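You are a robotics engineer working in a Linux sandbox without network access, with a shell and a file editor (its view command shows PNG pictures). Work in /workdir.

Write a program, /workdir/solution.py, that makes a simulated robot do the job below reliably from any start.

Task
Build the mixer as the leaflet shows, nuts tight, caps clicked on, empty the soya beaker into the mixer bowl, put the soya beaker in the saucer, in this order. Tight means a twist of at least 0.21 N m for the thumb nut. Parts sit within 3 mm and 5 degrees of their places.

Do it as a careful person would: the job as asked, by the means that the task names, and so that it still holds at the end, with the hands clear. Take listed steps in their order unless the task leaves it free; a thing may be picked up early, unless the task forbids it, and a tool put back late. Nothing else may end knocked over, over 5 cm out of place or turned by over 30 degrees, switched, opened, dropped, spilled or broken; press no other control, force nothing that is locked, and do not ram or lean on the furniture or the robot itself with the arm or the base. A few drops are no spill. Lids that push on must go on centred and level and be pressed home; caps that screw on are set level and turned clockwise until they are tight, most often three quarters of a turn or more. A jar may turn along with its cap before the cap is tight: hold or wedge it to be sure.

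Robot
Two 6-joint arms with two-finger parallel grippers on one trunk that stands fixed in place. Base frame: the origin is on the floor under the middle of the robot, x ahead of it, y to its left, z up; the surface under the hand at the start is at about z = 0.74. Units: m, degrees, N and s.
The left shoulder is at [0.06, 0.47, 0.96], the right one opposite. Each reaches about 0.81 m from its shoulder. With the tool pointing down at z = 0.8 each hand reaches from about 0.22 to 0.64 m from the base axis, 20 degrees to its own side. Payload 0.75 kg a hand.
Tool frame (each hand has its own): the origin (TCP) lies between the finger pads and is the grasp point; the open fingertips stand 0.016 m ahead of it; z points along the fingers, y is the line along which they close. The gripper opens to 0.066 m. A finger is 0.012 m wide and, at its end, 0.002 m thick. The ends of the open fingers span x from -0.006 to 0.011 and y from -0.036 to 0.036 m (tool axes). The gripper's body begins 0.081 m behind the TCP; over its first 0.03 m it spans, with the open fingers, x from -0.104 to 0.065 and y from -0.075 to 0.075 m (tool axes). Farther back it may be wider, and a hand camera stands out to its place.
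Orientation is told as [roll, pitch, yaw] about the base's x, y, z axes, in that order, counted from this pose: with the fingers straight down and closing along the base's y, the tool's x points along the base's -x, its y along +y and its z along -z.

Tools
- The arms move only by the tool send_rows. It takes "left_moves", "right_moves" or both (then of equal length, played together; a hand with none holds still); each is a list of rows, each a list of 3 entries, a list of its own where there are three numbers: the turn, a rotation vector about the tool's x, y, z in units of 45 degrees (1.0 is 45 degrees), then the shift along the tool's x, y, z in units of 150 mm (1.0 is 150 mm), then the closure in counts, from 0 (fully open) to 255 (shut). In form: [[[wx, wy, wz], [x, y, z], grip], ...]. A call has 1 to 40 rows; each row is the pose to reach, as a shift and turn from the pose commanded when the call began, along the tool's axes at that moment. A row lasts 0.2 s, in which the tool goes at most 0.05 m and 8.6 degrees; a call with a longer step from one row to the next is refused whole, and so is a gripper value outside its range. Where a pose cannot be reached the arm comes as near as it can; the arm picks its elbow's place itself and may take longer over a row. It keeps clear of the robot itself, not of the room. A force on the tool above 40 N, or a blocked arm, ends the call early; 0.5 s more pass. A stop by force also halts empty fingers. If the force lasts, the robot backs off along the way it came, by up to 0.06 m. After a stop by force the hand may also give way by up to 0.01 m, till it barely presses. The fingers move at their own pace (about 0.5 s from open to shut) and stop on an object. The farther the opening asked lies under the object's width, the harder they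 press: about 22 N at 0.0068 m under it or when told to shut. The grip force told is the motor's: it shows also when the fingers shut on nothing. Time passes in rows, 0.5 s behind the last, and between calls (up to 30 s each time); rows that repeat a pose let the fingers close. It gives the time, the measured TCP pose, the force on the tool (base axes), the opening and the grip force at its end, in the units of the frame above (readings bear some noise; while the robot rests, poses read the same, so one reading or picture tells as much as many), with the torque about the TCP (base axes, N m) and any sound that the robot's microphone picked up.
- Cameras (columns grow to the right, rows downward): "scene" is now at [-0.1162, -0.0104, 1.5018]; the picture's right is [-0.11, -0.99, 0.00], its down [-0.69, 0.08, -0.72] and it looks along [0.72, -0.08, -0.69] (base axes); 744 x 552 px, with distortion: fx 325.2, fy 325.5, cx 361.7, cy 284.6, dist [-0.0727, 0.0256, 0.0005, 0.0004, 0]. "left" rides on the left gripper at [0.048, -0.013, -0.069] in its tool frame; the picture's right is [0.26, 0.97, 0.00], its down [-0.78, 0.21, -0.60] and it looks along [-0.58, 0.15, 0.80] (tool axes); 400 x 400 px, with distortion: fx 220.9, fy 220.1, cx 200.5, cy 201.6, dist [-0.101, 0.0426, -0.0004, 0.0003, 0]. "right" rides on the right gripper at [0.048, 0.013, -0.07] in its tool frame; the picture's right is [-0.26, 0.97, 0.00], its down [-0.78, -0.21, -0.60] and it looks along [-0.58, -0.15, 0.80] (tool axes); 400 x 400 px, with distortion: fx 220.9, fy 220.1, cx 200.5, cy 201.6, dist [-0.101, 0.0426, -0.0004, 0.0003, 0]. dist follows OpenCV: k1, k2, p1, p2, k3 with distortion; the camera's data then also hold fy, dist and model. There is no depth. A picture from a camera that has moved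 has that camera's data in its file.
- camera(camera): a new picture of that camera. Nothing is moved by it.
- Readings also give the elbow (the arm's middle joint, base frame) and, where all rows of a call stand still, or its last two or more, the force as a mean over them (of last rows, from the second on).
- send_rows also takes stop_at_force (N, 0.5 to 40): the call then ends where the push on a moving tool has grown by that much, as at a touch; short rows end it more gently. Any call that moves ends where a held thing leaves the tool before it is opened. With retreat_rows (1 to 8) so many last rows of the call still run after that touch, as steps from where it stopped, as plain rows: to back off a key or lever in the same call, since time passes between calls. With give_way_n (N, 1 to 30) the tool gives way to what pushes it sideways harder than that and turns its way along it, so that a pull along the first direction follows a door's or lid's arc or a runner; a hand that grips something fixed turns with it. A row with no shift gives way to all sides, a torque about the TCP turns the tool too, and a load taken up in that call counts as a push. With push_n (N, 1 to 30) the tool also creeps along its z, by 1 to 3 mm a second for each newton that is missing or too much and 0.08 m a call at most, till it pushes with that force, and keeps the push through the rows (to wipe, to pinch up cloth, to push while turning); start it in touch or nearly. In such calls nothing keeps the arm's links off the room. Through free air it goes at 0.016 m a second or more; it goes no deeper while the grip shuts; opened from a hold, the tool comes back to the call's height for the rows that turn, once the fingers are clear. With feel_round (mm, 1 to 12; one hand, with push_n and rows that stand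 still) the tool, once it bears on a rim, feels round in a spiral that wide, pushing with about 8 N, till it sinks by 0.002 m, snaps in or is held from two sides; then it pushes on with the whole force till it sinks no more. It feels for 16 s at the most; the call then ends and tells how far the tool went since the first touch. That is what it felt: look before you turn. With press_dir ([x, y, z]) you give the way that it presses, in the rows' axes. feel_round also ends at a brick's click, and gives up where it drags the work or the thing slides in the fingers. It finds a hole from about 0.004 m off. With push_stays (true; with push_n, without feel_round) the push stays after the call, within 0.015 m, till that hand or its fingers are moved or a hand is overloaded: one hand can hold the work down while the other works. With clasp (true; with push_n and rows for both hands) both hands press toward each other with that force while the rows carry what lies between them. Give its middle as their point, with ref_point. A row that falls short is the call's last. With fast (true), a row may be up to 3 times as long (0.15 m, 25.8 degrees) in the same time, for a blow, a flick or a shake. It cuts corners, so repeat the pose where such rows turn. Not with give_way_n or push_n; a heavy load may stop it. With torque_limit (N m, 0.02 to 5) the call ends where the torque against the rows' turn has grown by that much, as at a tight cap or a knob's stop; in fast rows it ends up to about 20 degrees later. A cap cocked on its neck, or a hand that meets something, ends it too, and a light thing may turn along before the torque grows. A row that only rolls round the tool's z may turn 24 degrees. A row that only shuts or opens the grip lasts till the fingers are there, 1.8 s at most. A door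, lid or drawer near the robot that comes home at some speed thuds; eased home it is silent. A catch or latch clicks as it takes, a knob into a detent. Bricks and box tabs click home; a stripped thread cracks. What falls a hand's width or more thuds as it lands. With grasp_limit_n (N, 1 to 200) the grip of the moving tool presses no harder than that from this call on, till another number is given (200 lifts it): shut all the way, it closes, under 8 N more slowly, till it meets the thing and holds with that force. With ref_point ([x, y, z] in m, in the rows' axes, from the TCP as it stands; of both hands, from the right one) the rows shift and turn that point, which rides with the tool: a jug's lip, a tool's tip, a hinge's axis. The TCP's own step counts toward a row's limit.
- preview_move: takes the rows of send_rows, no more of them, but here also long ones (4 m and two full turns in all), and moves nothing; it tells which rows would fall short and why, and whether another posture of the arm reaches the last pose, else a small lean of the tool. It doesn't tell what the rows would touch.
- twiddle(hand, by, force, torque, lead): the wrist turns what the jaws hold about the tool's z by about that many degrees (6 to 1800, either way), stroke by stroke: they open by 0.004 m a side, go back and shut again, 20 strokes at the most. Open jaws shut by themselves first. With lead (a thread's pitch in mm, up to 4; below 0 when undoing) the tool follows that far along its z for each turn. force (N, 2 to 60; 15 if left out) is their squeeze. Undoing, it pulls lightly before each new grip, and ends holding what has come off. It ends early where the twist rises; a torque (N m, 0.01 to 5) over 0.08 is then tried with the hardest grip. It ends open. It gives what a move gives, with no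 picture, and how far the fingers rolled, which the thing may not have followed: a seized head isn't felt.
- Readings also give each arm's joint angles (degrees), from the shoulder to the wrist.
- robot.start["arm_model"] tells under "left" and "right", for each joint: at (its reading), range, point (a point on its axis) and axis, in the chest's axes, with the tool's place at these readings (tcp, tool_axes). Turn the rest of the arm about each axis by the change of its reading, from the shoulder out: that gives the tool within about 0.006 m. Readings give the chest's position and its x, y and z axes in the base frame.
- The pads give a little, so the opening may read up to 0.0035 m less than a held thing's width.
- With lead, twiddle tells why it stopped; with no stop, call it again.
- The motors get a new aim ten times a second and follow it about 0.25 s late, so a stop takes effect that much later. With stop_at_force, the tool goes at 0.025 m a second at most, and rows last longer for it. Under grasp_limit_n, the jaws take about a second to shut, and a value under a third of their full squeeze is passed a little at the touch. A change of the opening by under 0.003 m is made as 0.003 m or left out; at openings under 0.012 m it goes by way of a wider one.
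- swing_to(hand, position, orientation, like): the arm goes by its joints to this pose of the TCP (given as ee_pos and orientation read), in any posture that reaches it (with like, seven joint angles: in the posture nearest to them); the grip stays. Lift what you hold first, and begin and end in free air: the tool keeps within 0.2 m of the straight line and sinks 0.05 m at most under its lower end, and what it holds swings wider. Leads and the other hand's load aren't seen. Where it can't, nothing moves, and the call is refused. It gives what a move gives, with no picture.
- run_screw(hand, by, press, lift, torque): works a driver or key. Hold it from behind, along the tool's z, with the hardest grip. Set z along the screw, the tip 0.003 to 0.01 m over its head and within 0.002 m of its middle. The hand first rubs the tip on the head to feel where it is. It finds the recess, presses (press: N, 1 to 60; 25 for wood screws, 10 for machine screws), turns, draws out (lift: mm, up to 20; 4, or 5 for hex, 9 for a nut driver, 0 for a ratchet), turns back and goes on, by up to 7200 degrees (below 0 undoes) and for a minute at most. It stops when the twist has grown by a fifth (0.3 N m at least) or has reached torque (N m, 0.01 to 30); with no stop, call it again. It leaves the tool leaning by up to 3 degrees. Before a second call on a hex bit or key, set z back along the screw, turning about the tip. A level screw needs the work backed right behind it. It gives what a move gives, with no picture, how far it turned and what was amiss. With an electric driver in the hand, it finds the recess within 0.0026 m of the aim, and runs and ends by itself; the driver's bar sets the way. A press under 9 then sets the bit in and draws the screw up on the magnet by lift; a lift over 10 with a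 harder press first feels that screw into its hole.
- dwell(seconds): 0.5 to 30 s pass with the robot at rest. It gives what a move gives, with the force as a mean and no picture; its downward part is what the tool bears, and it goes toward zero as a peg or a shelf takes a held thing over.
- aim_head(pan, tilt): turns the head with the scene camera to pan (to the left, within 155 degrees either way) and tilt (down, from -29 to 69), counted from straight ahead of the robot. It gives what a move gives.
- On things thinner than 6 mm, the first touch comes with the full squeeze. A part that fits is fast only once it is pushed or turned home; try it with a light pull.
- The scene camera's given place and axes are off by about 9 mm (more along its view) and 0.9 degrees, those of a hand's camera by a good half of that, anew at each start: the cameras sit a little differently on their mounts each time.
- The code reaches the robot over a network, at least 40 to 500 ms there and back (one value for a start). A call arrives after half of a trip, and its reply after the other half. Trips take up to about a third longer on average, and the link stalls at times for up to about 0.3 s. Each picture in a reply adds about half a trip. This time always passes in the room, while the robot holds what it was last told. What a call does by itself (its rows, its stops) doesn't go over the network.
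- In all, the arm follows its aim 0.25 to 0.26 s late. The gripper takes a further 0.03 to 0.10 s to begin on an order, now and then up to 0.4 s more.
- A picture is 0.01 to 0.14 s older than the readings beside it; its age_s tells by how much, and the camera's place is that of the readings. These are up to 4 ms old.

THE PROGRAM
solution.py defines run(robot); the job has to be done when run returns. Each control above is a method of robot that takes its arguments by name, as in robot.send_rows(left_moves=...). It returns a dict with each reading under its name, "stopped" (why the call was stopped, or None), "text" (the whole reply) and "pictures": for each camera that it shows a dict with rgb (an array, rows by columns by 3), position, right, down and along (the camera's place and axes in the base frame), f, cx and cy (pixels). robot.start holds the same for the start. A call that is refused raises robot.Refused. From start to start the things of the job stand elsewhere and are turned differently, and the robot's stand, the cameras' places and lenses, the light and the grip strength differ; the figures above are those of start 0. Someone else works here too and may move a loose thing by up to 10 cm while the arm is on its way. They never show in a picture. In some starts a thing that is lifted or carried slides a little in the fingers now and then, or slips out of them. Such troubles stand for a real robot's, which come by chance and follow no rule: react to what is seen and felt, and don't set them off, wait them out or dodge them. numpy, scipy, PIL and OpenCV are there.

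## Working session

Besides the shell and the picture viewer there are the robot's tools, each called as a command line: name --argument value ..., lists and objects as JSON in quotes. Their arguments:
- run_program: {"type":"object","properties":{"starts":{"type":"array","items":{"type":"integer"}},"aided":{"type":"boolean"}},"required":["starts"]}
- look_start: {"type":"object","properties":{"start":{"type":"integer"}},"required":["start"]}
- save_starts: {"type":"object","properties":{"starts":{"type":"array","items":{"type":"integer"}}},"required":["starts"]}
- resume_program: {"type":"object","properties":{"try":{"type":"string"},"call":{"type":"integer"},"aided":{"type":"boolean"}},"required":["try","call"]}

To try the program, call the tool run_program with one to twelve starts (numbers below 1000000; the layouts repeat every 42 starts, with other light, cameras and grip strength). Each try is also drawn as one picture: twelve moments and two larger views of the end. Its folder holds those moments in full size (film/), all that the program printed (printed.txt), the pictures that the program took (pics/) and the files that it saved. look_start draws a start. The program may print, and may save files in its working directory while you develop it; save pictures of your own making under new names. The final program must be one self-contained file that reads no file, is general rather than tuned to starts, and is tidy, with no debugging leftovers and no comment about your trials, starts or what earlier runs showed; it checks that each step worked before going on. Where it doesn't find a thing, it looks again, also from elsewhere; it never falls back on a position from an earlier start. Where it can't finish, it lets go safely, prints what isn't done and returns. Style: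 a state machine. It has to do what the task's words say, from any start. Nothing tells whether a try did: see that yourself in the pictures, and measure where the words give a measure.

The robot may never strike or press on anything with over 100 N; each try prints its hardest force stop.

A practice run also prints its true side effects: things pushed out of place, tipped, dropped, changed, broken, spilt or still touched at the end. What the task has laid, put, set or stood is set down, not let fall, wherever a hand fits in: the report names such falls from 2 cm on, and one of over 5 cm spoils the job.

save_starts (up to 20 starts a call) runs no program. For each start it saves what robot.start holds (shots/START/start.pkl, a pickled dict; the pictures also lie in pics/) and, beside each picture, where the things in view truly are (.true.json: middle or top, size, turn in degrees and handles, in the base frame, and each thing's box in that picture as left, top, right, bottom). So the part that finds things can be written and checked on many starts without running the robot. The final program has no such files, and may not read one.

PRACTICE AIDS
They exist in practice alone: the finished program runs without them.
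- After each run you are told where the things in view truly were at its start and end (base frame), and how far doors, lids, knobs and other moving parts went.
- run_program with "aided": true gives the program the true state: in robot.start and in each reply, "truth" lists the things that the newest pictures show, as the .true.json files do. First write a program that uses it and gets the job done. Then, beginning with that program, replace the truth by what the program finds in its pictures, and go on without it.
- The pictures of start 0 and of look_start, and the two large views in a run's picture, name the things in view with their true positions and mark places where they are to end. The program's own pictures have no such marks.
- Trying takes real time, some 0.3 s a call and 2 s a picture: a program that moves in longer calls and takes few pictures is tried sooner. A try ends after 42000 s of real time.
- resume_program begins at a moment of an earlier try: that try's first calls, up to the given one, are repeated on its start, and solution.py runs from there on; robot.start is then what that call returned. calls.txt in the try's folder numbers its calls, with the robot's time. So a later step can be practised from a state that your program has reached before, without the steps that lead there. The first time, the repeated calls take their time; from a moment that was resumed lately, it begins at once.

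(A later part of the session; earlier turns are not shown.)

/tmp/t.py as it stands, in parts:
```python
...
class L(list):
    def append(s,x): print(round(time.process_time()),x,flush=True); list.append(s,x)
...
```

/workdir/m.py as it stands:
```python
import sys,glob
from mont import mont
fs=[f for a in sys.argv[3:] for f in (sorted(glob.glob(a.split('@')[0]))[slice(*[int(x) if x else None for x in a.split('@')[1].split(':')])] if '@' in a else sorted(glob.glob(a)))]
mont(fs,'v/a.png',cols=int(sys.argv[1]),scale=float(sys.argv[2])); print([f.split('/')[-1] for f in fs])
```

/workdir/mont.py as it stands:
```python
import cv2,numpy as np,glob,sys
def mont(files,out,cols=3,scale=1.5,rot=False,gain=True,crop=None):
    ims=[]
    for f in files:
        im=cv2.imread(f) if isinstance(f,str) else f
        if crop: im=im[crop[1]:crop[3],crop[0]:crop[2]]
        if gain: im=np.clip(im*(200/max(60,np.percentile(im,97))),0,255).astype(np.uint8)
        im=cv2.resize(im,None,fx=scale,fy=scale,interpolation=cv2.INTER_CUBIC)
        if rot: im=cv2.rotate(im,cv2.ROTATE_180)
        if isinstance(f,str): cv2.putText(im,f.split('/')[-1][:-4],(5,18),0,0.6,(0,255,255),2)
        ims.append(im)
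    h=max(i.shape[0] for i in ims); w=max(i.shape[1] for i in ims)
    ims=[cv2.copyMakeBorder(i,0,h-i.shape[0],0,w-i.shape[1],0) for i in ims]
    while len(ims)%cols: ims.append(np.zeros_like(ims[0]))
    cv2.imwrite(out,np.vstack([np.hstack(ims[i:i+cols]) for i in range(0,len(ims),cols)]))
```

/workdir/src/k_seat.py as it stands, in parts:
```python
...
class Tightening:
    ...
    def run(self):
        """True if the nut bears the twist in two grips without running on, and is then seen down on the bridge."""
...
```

run_program --starts '[1034,1039,1031,1040,1008,1015]'

```text
start 1034: the program ran to its end; ended at 2228 s after 1032 calls; force stops 0; side effects: none; picture: runs/091_start1034/film.png
truly, at the start (base frame, m): mixer stand middle [0.565, -0.059, 0.808], turned -95.0 degrees; mixer bowl middle [0.598, 0.278, 0.776], turned -88.0 degrees; mixer paddle middle [0.698, -0.424, 0.807], turned 21.0 degrees; mixer bridge middle [0.359, -0.049, 0.745], turned -98.0 degrees; long sleeve middle [0.419, -0.26, 0.795], turned -87.0 degrees; long sleeve middle [0.423, -0.319, 0.795], turned -87.0 degrees; shaft bush middle [0.361, -0.302, 0.758], turned 21.0 degrees; mixer crank middle [0.572, -0.414, 0.757], turned 70.0 degrees; thumb nut middle [0.417, -0.487, 0.747], turned 53.0 degrees; thumb nut middle [0.338, -0.43, 0.751], turned -160.0 degrees; shaft cap middle [0.486, -0.281, 0.748], turned -114.0 degrees; crank cap middle [0.435, -0.179, 0.751], turned -85.0 degrees; soya beaker middle [0.443, 0.163, 0.783], turned 74.0 degrees; saucer top [0.432, 0.307, 0.744], turned -99.0 degrees; saucer middle [0.432, 0.307, 0.746], turned -99.0 degrees; peg board middle [0.396, -0.336, 0.753], turned -87.0 degrees
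truly, at the end (base frame, m): mixer stand middle [0.452, -0.115, 0.808], turned -50.0 degrees; mixer bowl middle [0.452, -0.114, 0.79], turned -136.0 degrees; mixer paddle middle [0.452, -0.115, 0.825], turned 44.0 degrees; mixer bridge middle [0.451, -0.116, 0.854], turned -50.0 degrees; long sleeve middle [0.531, -0.212, 0.801], turned -93.0 degrees; long sleeve middle [0.372, -0.02, 0.801], turned -43.0 degrees; shaft bush middle [0.451, -0.115, 0.859], turned 30.0 degrees; mixer crank middle [0.427, -0.091, 0.885], turned 135.0 degrees; thumb nut middle [0.532, -0.212, 0.866], turned -2.0 degrees; thumb nut middle [0.373, -0.019, 0.866], turned 2.0 degrees; shaft cap middle [0.452, -0.115, 0.889], turned -102.0 degrees; crank cap middle [0.402, -0.066, 0.899], turned -66.0 degrees; soya beaker middle [0.431, 0.307, 0.787], turned 92.0 degrees; saucer top [0.432, 0.307, 0.744], turned -99.0 degrees; peg board middle [0.393, -0.338, 0.753], turned -86.0 degrees; saucer middle [0.432, 0.307, 0.746], turned -99.0 degrees
The job is done.

start 1039: the program ran to its end; ended at 2405 s after 1164 calls; force stops 0; side effects: none; picture: runs/091_start1039/film.png
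truly, at the start (base frame, m): mixer stand middle [0.557, -0.02, 0.808], turned 94.0 degrees; mixer bowl middle [0.538, 0.309, 0.776], turned 100.0 degrees; mixer paddle middle [0.57, -0.292, 0.807], turned 50.0 degrees; mixer bridge middle [0.337, -0.003, 0.745], turned 113.0 degrees; long sleeve middle [0.375, -0.29, 0.795], turned -95.0 degrees; long sleeve middle [0.37, -0.349, 0.795], turned -95.0 degrees; shaft bush middle [0.472, -0.416, 0.75], turned -84.0 degrees; mixer crank middle [0.372, -0.569, 0.757], turned -103.0 degrees; thumb nut middle [0.293, -0.251, 0.751], turned -76.0 degrees; thumb nut middle [0.456, -0.291, 0.747], turned -82.0 degrees; shaft cap middle [0.382, -0.441, 0.756], turned -18.0 degrees; crank cap middle [0.455, -0.225, 0.751], turned 67.0 degrees; soya beaker middle [0.308, 0.204, 0.783], turned -10.0 degrees; saucer top [0.338, 0.345, 0.744], turned -84.0 degrees; saucer middle [0.338, 0.345, 0.746], turned -84.0 degrees; peg board middle [0.341, -0.362, 0.753], turned -95.0 degrees
truly, at the end (base frame, m): mixer stand middle [0.403, -0.101, 0.808], turned 132.0 degrees; mixer bowl middle [0.404, -0.1, 0.79], turned 76.0 degrees; mixer paddle middle [0.404, -0.102, 0.825], turned 37.0 degrees; mixer bridge middle [0.404, -0.101, 0.854], turned 132.0 degrees; long sleeve middle [0.487, -0.194, 0.801], turned -102.0 degrees; long sleeve middle [0.32, -0.008, 0.801], turned -47.0 degrees; shaft bush middle [0.404, -0.102, 0.859], turned -41.0 degrees; mixer crank middle [0.424, -0.131, 0.885], turned -53.0 degrees; thumb nut middle [0.487, -0.194, 0.866], turned -137.0 degrees; thumb nut middle [0.319, -0.009, 0.866], turned -66.0 degrees; shaft cap middle [0.404, -0.103, 0.89], turned 20.0 degrees; crank cap middle [0.446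, -0.16, 0.898], turned 131.0 degrees; soya beaker middle [0.339, 0.346, 0.787], turned 17.0 degrees; saucer top [0.338, 0.345, 0.744], turned -84.0 degrees; peg board middle [0.337, -0.365, 0.753], turned -94.0 degrees; saucer middle [0.338, 0.345, 0.746], turned -84.0 degrees
Setback: the stand is not where it was seen
Setback: the stand is not where it was seen
Setback: the paddle is not home
The job is done.

start 1031: the program ran to its end; ended at 2072 s after 1022 calls; force stops 0; side effects: none; picture: runs/091_start1031/film.png
truly, at the start (base frame, m): mixer stand middle [0.522, -0.071, 0.808], turned -78.0 degrees; mixer bowl middle [0.538, 0.262, 0.776], turned 5.0 degrees; mixer paddle middle [0.618, -0.351, 0.807], turned -95.0 degrees; mixer bridge middle [0.322, -0.111, 0.745], turned -98.0 degrees; long sleeve middle [0.349, -0.376, 0.795], turned -84.0 degrees; long sleeve middle [0.355, -0.436, 0.795], turned -84.0 degrees; shaft bush middle [0.602, -0.476, 0.75], turned -43.0 degrees; mixer crank middle [0.581, -0.571, 0.757], turned 111.0 degrees; thumb nut middle [0.382, -0.526, 0.755], turned 139.0 degrees; thumb nut middle [0.525, -0.482, 0.747], turned -49.0 degrees; shaft cap middle [0.314, -0.445, 0.756], turned 10.0 degrees; crank cap middle [0.44, -0.3, 0.751], turned -92.0 degrees; soya beaker middle [0.324, 0.127, 0.783], turned 22.0 degrees; saucer top [0.359, 0.269, 0.744], turned -100.0 degrees; saucer middle [0.359, 0.269, 0.746], turned -100.0 degrees
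truly, at the end (base frame, m): mixer stand middle [0.423, -0.106, 0.808], turned -42.0 degrees; mixer bowl middle [0.423, -0.104, 0.79], turned -85.0 degrees; mixer paddle middle [0.423, -0.105, 0.825], turned -42.0 degrees; mixer bridge middle [0.423, -0.106, 0.854], turned -42.0 degrees; long sleeve middle [0.517, -0.189, 0.801], turned -65.0 degrees; long sleeve middle [0.33, -0.023, 0.801], turned -48.0 degrees; shaft bush middle [0.423, -0.105, 0.859], turned 1.0 degrees; mixer crank middle [0.399, -0.082, 0.885], turned 137.0 degrees; thumb nut middle [0.329, -0.023, 0.866], turned 177.0 degrees; thumb nut middle [0.516, -0.189, 0.866], turned -83.0 degrees; shaft cap middle [0.423, -0.105, 0.889], turned 104.0 degrees; crank cap middle [0.373, -0.057, 0.898], turned -82.0 degrees; soya beaker middle [0.36, 0.272, 0.787], turned 43.0 degrees; saucer top [0.359, 0.269, 0.744], turned -100.0 degrees; peg board middle [0.327, -0.454, 0.753], turned -84.0 degrees; saucer middle [0.359, 0.269, 0.746], turned -100.0 degrees
Setback: the bush is not home
The job is done.

start 1040: the program ran to its end; ended at 2603 s after 1187 calls; force stops 0; side effects: none; picture: runs/091_start1040/film.png
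truly, at the start (base frame, m): mixer stand middle [0.628, -0.065, 0.808], turned -24.0 degrees; mixer bowl middle [0.668, 0.239, 0.776], turned -2.0 degrees; mixer paddle middle [0.652, -0.318, 0.807], turned 2.0 degrees; mixer bridge middle [0.421, -0.015, 0.745], turned -91.0 degrees; long sleeve middle [0.463, -0.346, 0.795], turned -95.0 degrees; long sleeve middle [0.459, -0.406, 0.795], turned -95.0 degrees; shaft bush middle [0.399, -0.352, 0.758], turned -135.0 degrees; mixer crank middle [0.733, -0.445, 0.757], turned 44.0 degrees; thumb nut middle [0.44, -0.576, 0.747], turned -95.0 degrees; thumb nut middle [0.577, -0.224, 0.747], turned -14.0 degrees; shaft cap middle [0.394, -0.24, 0.748], turned 159.0 degrees; crank cap middle [0.456, -0.234, 0.751], turned 31.0 degrees; soya beaker middle [0.514, 0.155, 0.783], turned 127.0 degrees; saucer top [0.485, 0.312, 0.744], turned -85.0 degrees; saucer middle [0.485, 0.312, 0.746], turned -85.0 degrees; peg board middle [0.43, -0.419, 0.753], turned -95.0 degrees
truly, at the end (base frame, m): mixer stand middle [0.492, -0.167, 0.808], turned -55.0 degrees; mixer bowl middle [0.49, -0.168, 0.79], turned -33.0 degrees; mixer paddle middle [0.49, -0.168, 0.825], turned -51.0 degrees; mixer bridge middle [0.491, -0.167, 0.854], turned -55.0 degrees; long sleeve middle [0.562, -0.27, 0.801], turned -92.0 degrees; long sleeve middle [0.42, -0.064, 0.801], turned -54.0 degrees; shaft bush middle [0.49, -0.168, 0.859], turned -125.0 degrees; mixer crank middle [0.469, -0.142, 0.885], turned 129.0 degrees; thumb nut middle [0.42, -0.065, 0.866], turned -102.0 degrees; thumb nut middle [0.563, -0.27, 0.866], turned -42.0 degrees; shaft cap middle [0.49, -0.168, 0.889], turned 164.0 degrees; crank cap middle [0.446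, -0.114, 0.899], turned -37.0 degrees; soya beaker middle [0.484, 0.312, 0.787], turned 147.0 degrees; saucer top [0.485, 0.312, 0.744], turned -85.0 degrees; peg board middle [0.428, -0.42, 0.753], turned -94.0 degrees; saucer middle [0.485, 0.312, 0.746], turned -85.0 degrees
Setback: the stand is not where it was seen
The job is done.

start 1008: the program ran to its end; ended at 2413 s after 1149 calls; force stops 0; side effects: none; picture: runs/091_start1008/film.png
truly, at the start (base frame, m): mixer stand middle [0.556, -0.017, 0.808], turned -105.0 degrees; mixer bowl middle [0.595, 0.292, 0.776], turned -59.0 degrees; mixer paddle middle [0.564, -0.292, 0.807], turned -89.0 degrees; mixer bridge middle [0.347, -0.082, 0.745], turned -88.0 degrees; long sleeve middle [0.41, -0.275, 0.795], turned -74.0 degrees; long sleeve middle [0.426, -0.333, 0.795], turned -74.0 degrees; shaft bush middle [0.424, -0.541, 0.75], turned 39.0 degrees; mixer crank middle [0.577, -0.418, 0.757], turned -145.0 degrees; thumb nut middle [0.673, -0.232, 0.747], turned -70.0 degrees; thumb nut middle [0.662, -0.371, 0.747], turned 37.0 degrees; shaft cap middle [0.419, -0.085, 0.748], turned 121.0 degrees; crank cap middle [0.36, -0.355, 0.759], turned 31.0 degrees; soya beaker middle [0.392, 0.174, 0.783], turned 32.0 degrees; saucer top [0.392, 0.325, 0.744], turned -112.0 degrees; peg board middle [0.404, -0.355, 0.753], turned -74.0 degrees; saucer middle [0.392, 0.325, 0.746], turned -112.0 degrees
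truly, at the end (base frame, m): mixer stand middle [0.447, -0.112, 0.808], turned -49.0 degrees; mixer bowl middle [0.446, -0.112, 0.79], turned -159.0 degrees; mixer paddle middle [0.446, -0.113, 0.825], turned -53.0 degrees; mixer bridge middle [0.447, -0.113, 0.854], turned -49.0 degrees; long sleeve middle [0.529, -0.207, 0.801], turned -80.0 degrees; long sleeve middle [0.365, -0.018, 0.801], turned -28.0 degrees; shaft bush middle [0.446, -0.114, 0.859], turned 96.0 degrees; mixer crank middle [0.466, -0.142, 0.885], turned -53.0 degrees; thumb nut middle [0.529, -0.207, 0.866], turned -41.0 degrees; thumb nut middle [0.365, -0.018, 0.866], turned 82.0 degrees; shaft cap middle [0.446, -0.114, 0.89], turned 127.0 degrees; crank cap middle [0.488, -0.17, 0.898], turned 105.0 degrees; soya beaker middle [0.394, 0.326, 0.787], turned 55.0 degrees; saucer top [0.392, 0.325, 0.744], turned -112.0 degrees; peg board middle [0.399, -0.357, 0.753], turned -73.0 degrees; saucer middle [0.392, 0.325, 0.746], turned -112.0 degrees
Setback: the paddle is not where it was seen
The job is done.

start 1015: the program ran to its end; ended at 1917 s after 936 calls; force stops 0; side effects: none; picture: runs/091_start1015/film.png
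truly, at the start (base frame, m): mixer stand middle [0.466, -0.061, 0.808], turned -105.0 degrees; mixer bowl middle [0.518, 0.274, 0.776], turned 114.0 degrees; mixer paddle middle [0.557, -0.354, 0.807], turned -164.0 degrees; mixer bridge middle [0.25, -0.07, 0.745], turned -96.0 degrees; long sleeve middle [0.338, -0.285, 0.795], turned -90.0 degrees; long sleeve middle [0.338, -0.345, 0.795], turned -90.0 degrees; shaft bush middle [0.433, -0.272, 0.75], turned -142.0 degrees; mixer crank middle [0.461, -0.524, 0.757], turned 121.0 degrees; thumb nut middle [0.315, -0.159, 0.747], turned -47.0 degrees; thumb nut middle [0.302, -0.499, 0.747], turned 52.0 degrees; shaft cap middle [0.366, -0.534, 0.748], turned -38.0 degrees; crank cap middle [0.427, -0.396, 0.751], turned 150.0 degrees; soya beaker middle [0.3, 0.169, 0.783], turned 101.0 degrees; saucer top [0.322, 0.311, 0.744], turned -89.0 degrees; peg board middle [0.31, -0.36, 0.753], turned -90.0 degrees; saucer middle [0.322, 0.311, 0.746], turned -89.0 degrees
truly, at the end (base frame, m): mixer stand middle [0.393, -0.096, 0.808], turned -46.0 degrees; mixer bowl middle [0.394, -0.095, 0.79], turned 99.0 degrees; mixer paddle middle [0.393, -0.097, 0.825], turned -133.0 degrees; mixer bridge middle [0.392, -0.096, 0.854], turned 134.0 degrees; long sleeve middle [0.479, -0.187, 0.801], turned -91.0 degrees; long sleeve middle [0.307, -0.006, 0.801], turned -53.0 degrees; mixer crank middle [0.367, -0.073, 0.885], turned 136.0 degrees; thumb nut middle [0.48, -0.186, 0.866], turned -76.0 degrees; thumb nut middle [0.307, -0.006, 0.866], turned 60.0 degrees; shaft cap middle [0.391, -0.097, 0.89], turned 11.0 degrees; crank cap middle [0.342, -0.048, 0.898], turned -34.0 degrees; soya beaker middle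 [0.323, 0.31, 0.787], turned 119.0 degrees; saucer top [0.322, 0.311, 0.744], turned -89.0 degrees; peg board middle [0.309, -0.361, 0.753], turned -90.0 degrees; saucer middle [0.322, 0.311, 0.746], turned -89.0 degrees
The job is done.
```

```bash
cd /workdir && cat > endpics.py <<'E'
import sys,glob,subprocess
fs=[]
for d in sorted(glob.glob(f'runs/{sys.argv[1]}_start*')):
    key=lambda f:int(f.split('/')[-1].split('_')[0])
    L=sorted(glob.glob(d+'/pics/*_left.png'),key=key); R=sorted(glob.glob(d+'/pics/*_right.png'),key=key)
    fs.append((L[-1],next(r for r in R if key(r)>key(L[-1])))); print(d)
subprocess.run(['python','m.py',str(len(fs)),'0.65']+[f[0] for f in fs]+[f[1] for f in fs])
E
python endpics.py 091
```

```text
['1177_left.png', '963_left.png', '1052_left.png', '1061_left.png', '1193_left.png', '1218_left.png', '1181_right.png', '967_right.png', '1056_right.png', '1065_right.png', '1197_right.png', '1221_right.png']
runs/091_start1008
runs/091_start1015
runs/091_start1031
runs/091_start1034
runs/091_start1039
runs/091_start1040
```

View /workdir/v/a.png

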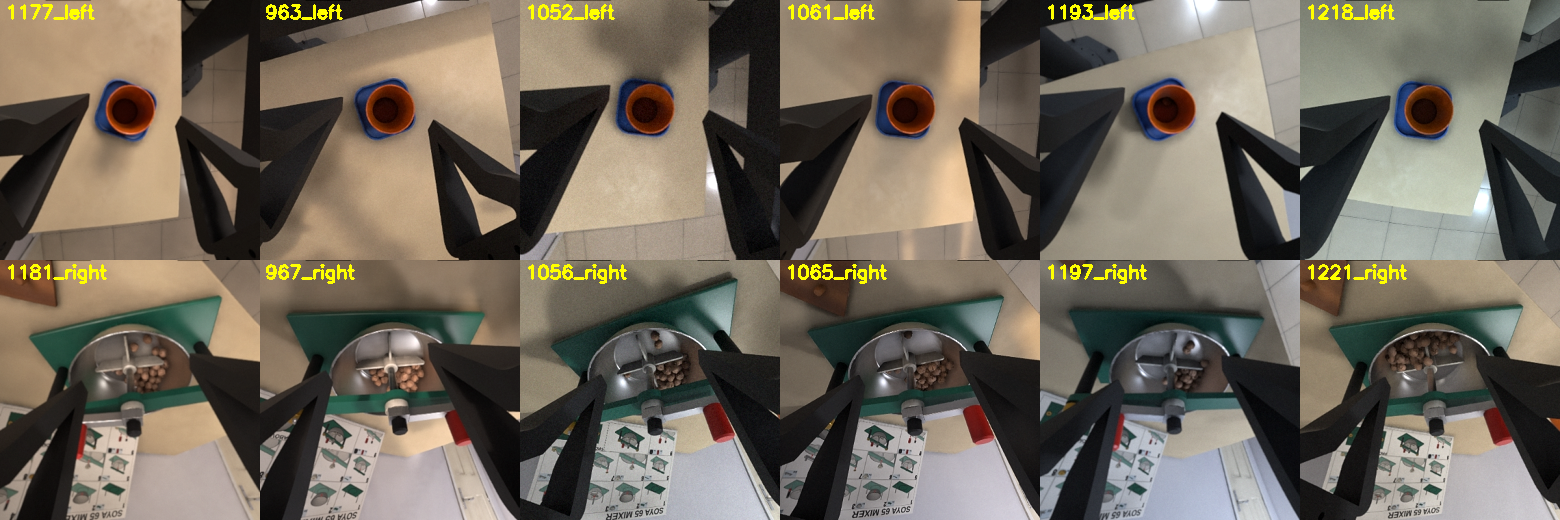

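run_program --starts '[2018,2025,2032,2037,2044,2057]'

```text
start 2018: the program ran to its end; ended at 2557 s after 1103 calls; force stops 0; side effects: none; picture: runs/092_start2018/film.png
truly, at the start (base frame, m): mixer stand middle [0.568, -0.073, 0.808], turned -103.0 degrees; mixer bowl middle [0.581, 0.228, 0.776], turned 96.0 degrees; mixer paddle middle [0.56, -0.376, 0.807], turned 179.0 degrees; mixer bridge middle [0.298, -0.133, 0.745], turned -89.0 degrees; long sleeve middle [0.352, -0.325, 0.795], turned -86.0 degrees; long sleeve middle [0.356, -0.385, 0.795], turned -86.0 degrees; shaft bush middle [0.445, -0.411, 0.75], turned 59.0 degrees; mixer crank middle [0.529, -0.55, 0.757], turned -89.0 degrees; thumb nut middle [0.282, -0.492, 0.755], turned 129.0 degrees; thumb nut middle [0.424, -0.149, 0.747], turned -173.0 degrees; shaft cap middle [0.428, -0.52, 0.748], turned 29.0 degrees; crank cap middle [0.378, -0.218, 0.751], turned -62.0 degrees; soya beaker middle [0.388, 0.019, 0.783], turned 17.0 degrees; saucer top [0.356, 0.249, 0.744], turned -95.0 degrees; saucer middle [0.356, 0.249, 0.746], turned -95.0 degrees; peg board middle [0.329, -0.402, 0.753], turned -86.0 degrees
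truly, at the end (base frame, m): mixer stand middle [0.401, -0.158, 0.808], turned -49.0 degrees; mixer bowl middle [0.401, -0.156, 0.79], turned -2.0 degrees; mixer paddle middle [0.401, -0.158, 0.825], turned -142.0 degrees; mixer bridge middle [0.401, -0.158, 0.854], turned -49.0 degrees; long sleeve middle [0.483, -0.252, 0.801], turned -87.0 degrees; long sleeve middle [0.318, -0.064, 0.801], turned -43.0 degrees; shaft bush middle [0.402, -0.158, 0.859], turned 84.0 degrees; mixer crank middle [0.422, -0.185, 0.885], turned -52.0 degrees; thumb nut middle [0.318, -0.064, 0.866], turned 131.0 degrees; thumb nut middle [0.483, -0.252, 0.866], turned 137.0 degrees; shaft cap middle [0.401, -0.158, 0.89], turned 82.0 degrees; crank cap middle [0.444, -0.213, 0.898], turned 139.0 degrees; soya beaker middle [0.357, 0.248, 0.787], turned 43.0 degrees; saucer top [0.356, 0.249, 0.744], turned -95.0 degrees; peg board middle [0.328, -0.403, 0.753], turned -86.0 degrees; saucer middle [0.356, 0.249, 0.746], turned -95.0 degrees
Setback: the bridge is not where it was seen
The job is done.

start 2025: the program ran to its end; ended at 2834 s after 1323 calls; force stops 0; side effects: none; picture: runs/092_start2025/film.png
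truly, at the start (base frame, m): mixer stand middle [0.582, -0.049, 0.808], turned -46.0 degrees; mixer bowl middle [0.595, 0.324, 0.776], turned -126.0 degrees; mixer paddle middle [0.751, -0.417, 0.807], turned -3.0 degrees; mixer bridge middle [0.382, -0.028, 0.745], turned -89.0 degrees; long sleeve middle [0.393, -0.296, 0.795], turned -87.0 degrees; long sleeve middle [0.396, -0.356, 0.795], turned -87.0 degrees; shaft bush middle [0.341, -0.457, 0.758], turned 152.0 degrees; mixer crank middle [0.369, -0.541, 0.757], turned -4.0 degrees; thumb nut middle [0.612, -0.327, 0.747], turned -41.0 degrees; thumb nut middle [0.548, -0.236, 0.747], turned 174.0 degrees; shaft cap middle [0.367, -0.203, 0.748], turned -133.0 degrees; crank cap middle [0.512, -0.405, 0.751], turned -99.0 degrees; soya beaker middle [0.379, 0.163, 0.783], turned 101.0 degrees; saucer top [0.383, 0.302, 0.744], turned -114.0 degrees; saucer middle [0.383, 0.302, 0.746], turned -114.0 degrees; peg board middle [0.369, -0.373, 0.753], turned -87.0 degrees
truly, at the end (base frame, m): mixer stand middle [0.454, -0.15, 0.808], turned -50.0 degrees; mixer bowl middle [0.453, -0.151, 0.79], turned -130.0 degrees; mixer paddle middle [0.454, -0.15, 0.825], turned 43.0 degrees; mixer bridge middle [0.454, -0.15, 0.854], turned -50.0 degrees; long sleeve middle [0.533, -0.246, 0.801], turned -100.0 degrees; long sleeve middle [0.373, -0.054, 0.801], turned -49.0 degrees; shaft bush middle [0.454, -0.15, 0.859], turned 165.0 degrees; mixer crank middle [0.43, -0.125, 0.885], turned 131.0 degrees; thumb nut middle [0.373, -0.054, 0.866], turned -31.0 degrees; thumb nut middle [0.534, -0.246, 0.866], turned 112.0 degrees; shaft cap middle [0.453, -0.15, 0.889], turned -120.0 degrees; crank cap middle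 [0.407, -0.098, 0.898], turned -49.0 degrees; soya beaker middle [0.383, 0.301, 0.787], turned 6.0 degrees; saucer top [0.383, 0.302, 0.744], turned -114.0 degrees; peg board middle [0.367, -0.373, 0.753], turned -87.0 degrees; saucer middle [0.383, 0.302, 0.746], turned -114.0 degrees
Setback: the bowl does not find its way in
Setback: a straight move is out of reach
The job is done.

start 2032: the program ran to its end; ended at 2679 s after 1165 calls; force stops 0; side effects: none; picture: runs/092_start2032/film.png
truly, at the start (base frame, m): mixer stand middle [0.501, -0.026, 0.808], turned -85.0 degrees; mixer bowl middle [0.586, 0.318, 0.776], turned -98.0 degrees; mixer paddle middle [0.658, -0.299, 0.807], turned 58.0 degrees; mixer bridge middle [0.348, -0.049, 0.745], turned -91.0 degrees; long sleeve middle [0.41, -0.295, 0.795], turned -84.0 degrees; long sleeve middle [0.415, -0.355, 0.795], turned -84.0 degrees; shaft bush middle [0.427, -0.22, 0.75], turned -145.0 degrees; mixer crank middle [0.67, -0.061, 0.757], turned 82.0 degrees; thumb nut middle [0.502, -0.496, 0.747], turned 38.0 degrees; thumb nut middle [0.323, -0.131, 0.749], turned 90.0 degrees; shaft cap middle [0.534, -0.23, 0.748], turned 78.0 degrees; crank cap middle [0.436, -0.55, 0.751], turned -149.0 degrees; soya beaker middle [0.356, 0.166, 0.783], turned -118.0 degrees; saucer top [0.368, 0.333, 0.744], turned -81.0 degrees; saucer middle [0.368, 0.333, 0.746], turned -81.0 degrees
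truly, at the end (base frame, m): mixer stand middle [0.442, -0.129, 0.808], turned -51.0 degrees; mixer bowl middle [0.441, -0.13, 0.79], turned 155.0 degrees; mixer paddle middle [0.441, -0.131, 0.825], turned 128.0 degrees; mixer bridge middle [0.441, -0.129, 0.854], turned -51.0 degrees; long sleeve middle [0.519, -0.226, 0.801], turned -86.0 degrees; long sleeve middle [0.364, -0.031, 0.801], turned -43.0 degrees; mixer crank middle [0.419, -0.104, 0.885], turned 129.0 degrees; thumb nut middle [0.364, -0.032, 0.866], turned 67.0 degrees; thumb nut middle [0.52, -0.227, 0.866], turned 43.0 degrees; shaft cap middle [0.441, -0.13, 0.889], turned 132.0 degrees; crank cap middle [0.397, -0.076, 0.898], turned -73.0 degrees; soya beaker middle [0.368, 0.333, 0.787], turned -90.0 degrees; saucer top [0.368, 0.333, 0.744], turned -81.0 degrees; peg board middle [0.387, -0.373, 0.753], turned -85.0 degrees; saucer middle [0.368, 0.333, 0.746], turned -81.0 degrees
Setback: the stand is not where it was seen
The job is done.

start 2037: the program ran to its end; ended at 2511 s after 1096 calls; force stops 0; side effects: none; picture: runs/092_start2037/film.png
truly, at the start (base frame, m): mixer stand middle [0.571, -0.005, 0.808], turned 93.0 degrees; mixer bowl middle [0.584, 0.357, 0.776], turned -177.0 degrees; mixer paddle middle [0.573, -0.337, 0.807], turned 150.0 degrees; mixer bridge middle [0.348, -0.078, 0.745], turned -90.0 degrees; long sleeve middle [0.415, -0.286, 0.795], turned -90.0 degrees; long sleeve middle [0.414, -0.346, 0.795], turned -90.0 degrees; shaft bush middle [0.413, -0.075, 0.75], turned 68.0 degrees; mixer crank middle [0.545, -0.521, 0.757], turned -157.0 degrees; thumb nut middle [0.473, -0.21, 0.747], turned -83.0 degrees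; thumb nut middle [0.394, -0.391, 0.755], turned 70.0 degrees; shaft cap middle [0.415, -0.57, 0.748], turned -33.0 degrees; crank cap middle [0.364, -0.527, 0.751], turned 107.0 degrees; soya beaker middle [0.418, 0.177, 0.783], turned -99.0 degrees; saucer top [0.424, 0.317, 0.744], turned 176.0 degrees; saucer middle [0.424, 0.317, 0.746], turned 176.0 degrees; peg board middle [0.386, -0.361, 0.753], turned -90.0 degrees
truly, at the end (base frame, m): mixer stand middle [0.446, -0.127, 0.808], turned 129.0 degrees; mixer bowl middle [0.447, -0.127, 0.79], turned 56.0 degrees; mixer paddle middle [0.446, -0.128, 0.825], turned -142.0 degrees; mixer bridge middle [0.446, -0.127, 0.854], turned -51.0 degrees; long sleeve middle [0.525, -0.224, 0.801], turned -97.0 degrees; long sleeve middle [0.368, -0.03, 0.801], turned -53.0 degrees; shaft bush middle [0.446, -0.128, 0.859], turned 73.0 degrees; mixer crank middle [0.467, -0.156, 0.885], turned -53.0 degrees; thumb nut middle [0.525, -0.224, 0.866], turned -97.0 degrees; thumb nut middle [0.368, -0.03, 0.866], turned 101.0 degrees; shaft cap middle [0.446, -0.129, 0.89], turned 23.0 degrees; crank cap middle [0.488, -0.184, 0.898], turned -177.0 degrees; soya beaker middle [0.426, 0.316, 0.787], turned -74.0 degrees; saucer top [0.424, 0.317, 0.744], turned 176.0 degrees; peg board middle [0.383, -0.363, 0.753], turned -90.0 degrees; saucer middle [0.424, 0.317, 0.746], turned 176.0 degrees
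Setback: the bowl is not home
Setback: the bowl is not home
The job is done.

start 2044: the program ran to its end; ended at 2097 s after 1048 calls; force stops 0; side effects: none; picture: runs/092_start2044/film.png
truly, at the start (base frame, m): mixer stand middle [0.549, -0.065, 0.808], turned -90.0 degrees; mixer bowl middle [0.553, 0.279, 0.776], turned -57.0 degrees; mixer paddle middle [0.534, -0.381, 0.807], turned -6.0 degrees; mixer bridge middle [0.283, -0.023, 0.745], turned 92.0 degrees; long sleeve middle [0.387, -0.326, 0.795], turned -77.0 degrees; long sleeve middle [0.4, -0.385, 0.795], turned -77.0 degrees; shaft bush middle [0.643, -0.541, 0.75], turned 154.0 degrees; mixer crank middle [0.341, -0.59, 0.757], turned -130.0 degrees; thumb nut middle [0.409, -0.128, 0.747], turned 144.0 degrees; thumb nut middle [0.327, -0.245, 0.747], turned -113.0 degrees; shaft cap middle [0.358, -0.076, 0.748], turned -24.0 degrees; crank cap middle [0.631, -0.462, 0.751], turned 108.0 degrees; soya beaker middle [0.374, 0.002, 0.783], turned 94.0 degrees; saucer top [0.334, 0.196, 0.744], turned -93.0 degrees; saucer middle [0.334, 0.196, 0.746], turned -93.0 degrees; peg board middle [0.376, -0.406, 0.753], turned -77.0 degrees
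truly, at the end (base frame, m): mixer stand middle [0.41, -0.115, 0.808], turned -45.0 degrees; mixer bowl middle [0.41, -0.114, 0.79], turned -154.0 degrees; mixer paddle middle [0.41, -0.116, 0.825], turned 41.0 degrees; mixer bridge middle [0.41, -0.116, 0.854], turned 135.0 degrees; long sleeve middle [0.498, -0.204, 0.801], turned -67.0 degrees; long sleeve middle [0.322, -0.027, 0.801], turned -25.0 degrees; shaft bush middle [0.41, -0.116, 0.859], turned 167.0 degrees; mixer crank middle [0.432, -0.143, 0.885], turned -48.0 degrees; thumb nut middle [0.498, -0.204, 0.866], turned 115.0 degrees; thumb nut middle [0.321, -0.027, 0.866], turned -128.0 degrees; shaft cap middle [0.41, -0.118, 0.89], turned -31.0 degrees; crank cap middle [0.456, -0.169, 0.897], turned 115.0 degrees; soya beaker middle [0.337, 0.195, 0.787], turned 106.0 degrees; saucer top [0.334, 0.196, 0.744], turned -93.0 degrees; peg board middle [0.376, -0.406, 0.753], turned -77.0 degrees; saucer middle [0.334, 0.196, 0.746], turned -93.0 degrees
The job is done.

start 2057: the program ran to its end; ended at 2179 s after 1127 calls; force stops 0; side effects: none; picture: runs/092_start2057/film.png
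truly, at the start (base frame, m): mixer stand middle [0.44, -0.045, 0.808], turned -90.0 degrees; mixer bowl middle [0.495, 0.254, 0.776], turned -13.0 degrees; mixer paddle middle [0.607, -0.322, 0.807], turned -57.0 degrees; mixer bridge middle [0.259, -0.046, 0.745], turned -98.0 degrees; long sleeve middle [0.33, -0.272, 0.795], turned -95.0 degrees; long sleeve middle [0.325, -0.332, 0.795], turned -95.0 degrees; shaft bush middle [0.272, -0.28, 0.758], turned -146.0 degrees; mixer crank middle [0.429, -0.42, 0.757], turned -70.0 degrees; thumb nut middle [0.357, -0.502, 0.747], turned 115.0 degrees; thumb nut middle [0.425, -0.238, 0.747], turned 50.0 degrees; shaft cap middle [0.326, -0.094, 0.748], turned 33.0 degrees; crank cap middle [0.467, -0.292, 0.751], turned 153.0 degrees; soya beaker middle [0.575, 0.042, 0.783], turned 72.0 degrees; saucer top [0.289, 0.3, 0.744], turned -66.0 degrees; peg board middle [0.296, -0.344, 0.753], turned -95.0 degrees; saucer middle [0.289, 0.3, 0.746], turned -66.0 degrees
truly, at the end (base frame, m): mixer stand middle [0.381, -0.093, 0.808], turned -51.0 degrees; mixer bowl middle [0.381, -0.092, 0.79], turned -39.0 degrees; mixer paddle middle [0.381, -0.093, 0.825], turned -50.0 degrees; mixer bridge middle [0.38, -0.093, 0.854], turned -51.0 degrees; long sleeve middle [0.459, -0.191, 0.801], turned -103.0 degrees; long sleeve middle [0.302, 0.003, 0.801], turned -57.0 degrees; shaft bush middle [0.381, -0.094, 0.859], turned -140.0 degrees; mixer crank middle [0.402, -0.121, 0.885], turned -53.0 degrees; thumb nut middle [0.301, 0.003, 0.866], turned 127.0 degrees; thumb nut middle [0.46, -0.19, 0.866], turned 33.0 degrees; shaft cap middle [0.382, -0.094, 0.89], turned 54.0 degrees; crank cap middle [0.424,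 -0.15, 0.898], turned 128.0 degrees; soya beaker middle [0.287, 0.303, 0.787], turned 43.0 degrees; saucer top [0.289, 0.3, 0.744], turned -66.0 degrees; peg board middle [0.296, -0.344, 0.753], turned -95.0 degrees; saucer middle [0.289, 0.3, 0.746], turned -66.0 degrees
The job is done.
```

```bash
cd /workdir && python endpics.py 092; cmp solution.py final_091.py && cmp solution.py runs/092_start2018/solution.py && echo same; cat runs/09[12]_start*/printed.txt | sort | uniq -c
```

```text
['1137_left.png', '1362_left.png', '1201_left.png', '1130_left.png', '1077_left.png', '1155_left.png', '1142_right.png', '1365_right.png', '1205_right.png', '1134_right.png', '1081_right.png', '1159_right.png']
runs/092_start2018
runs/092_start2025
runs/092_start2032
runs/092_start2037
runs/092_start2044
runs/092_start2057
same
      1 Setback: a straight move is out of reach
      1 Setback: the bowl does not find its way in
      2 Setback: the bowl is not home
      1 Setback: the bridge is not where it was seen
      1 Setback: the bush is not home
      1 Setback: the paddle is not home
      1 Setback: the paddle is not where it was seen
      4 Setback: the stand is not where it was seen
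     12 The job is done.
```

View /workdir/v/a.png

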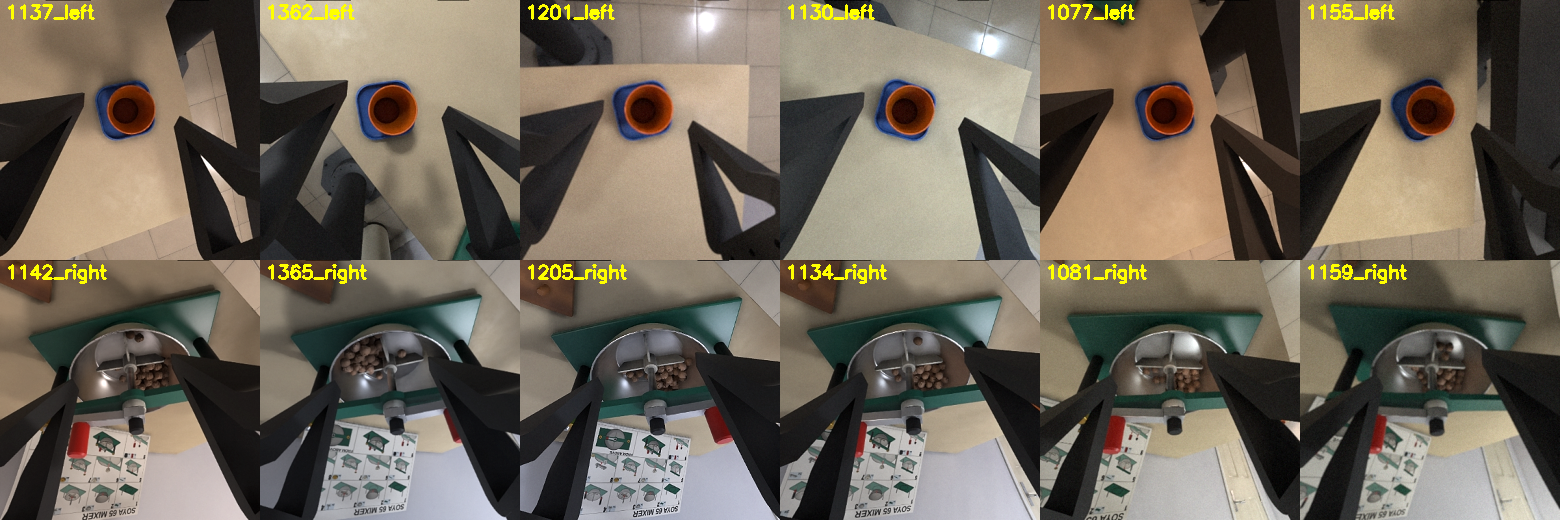

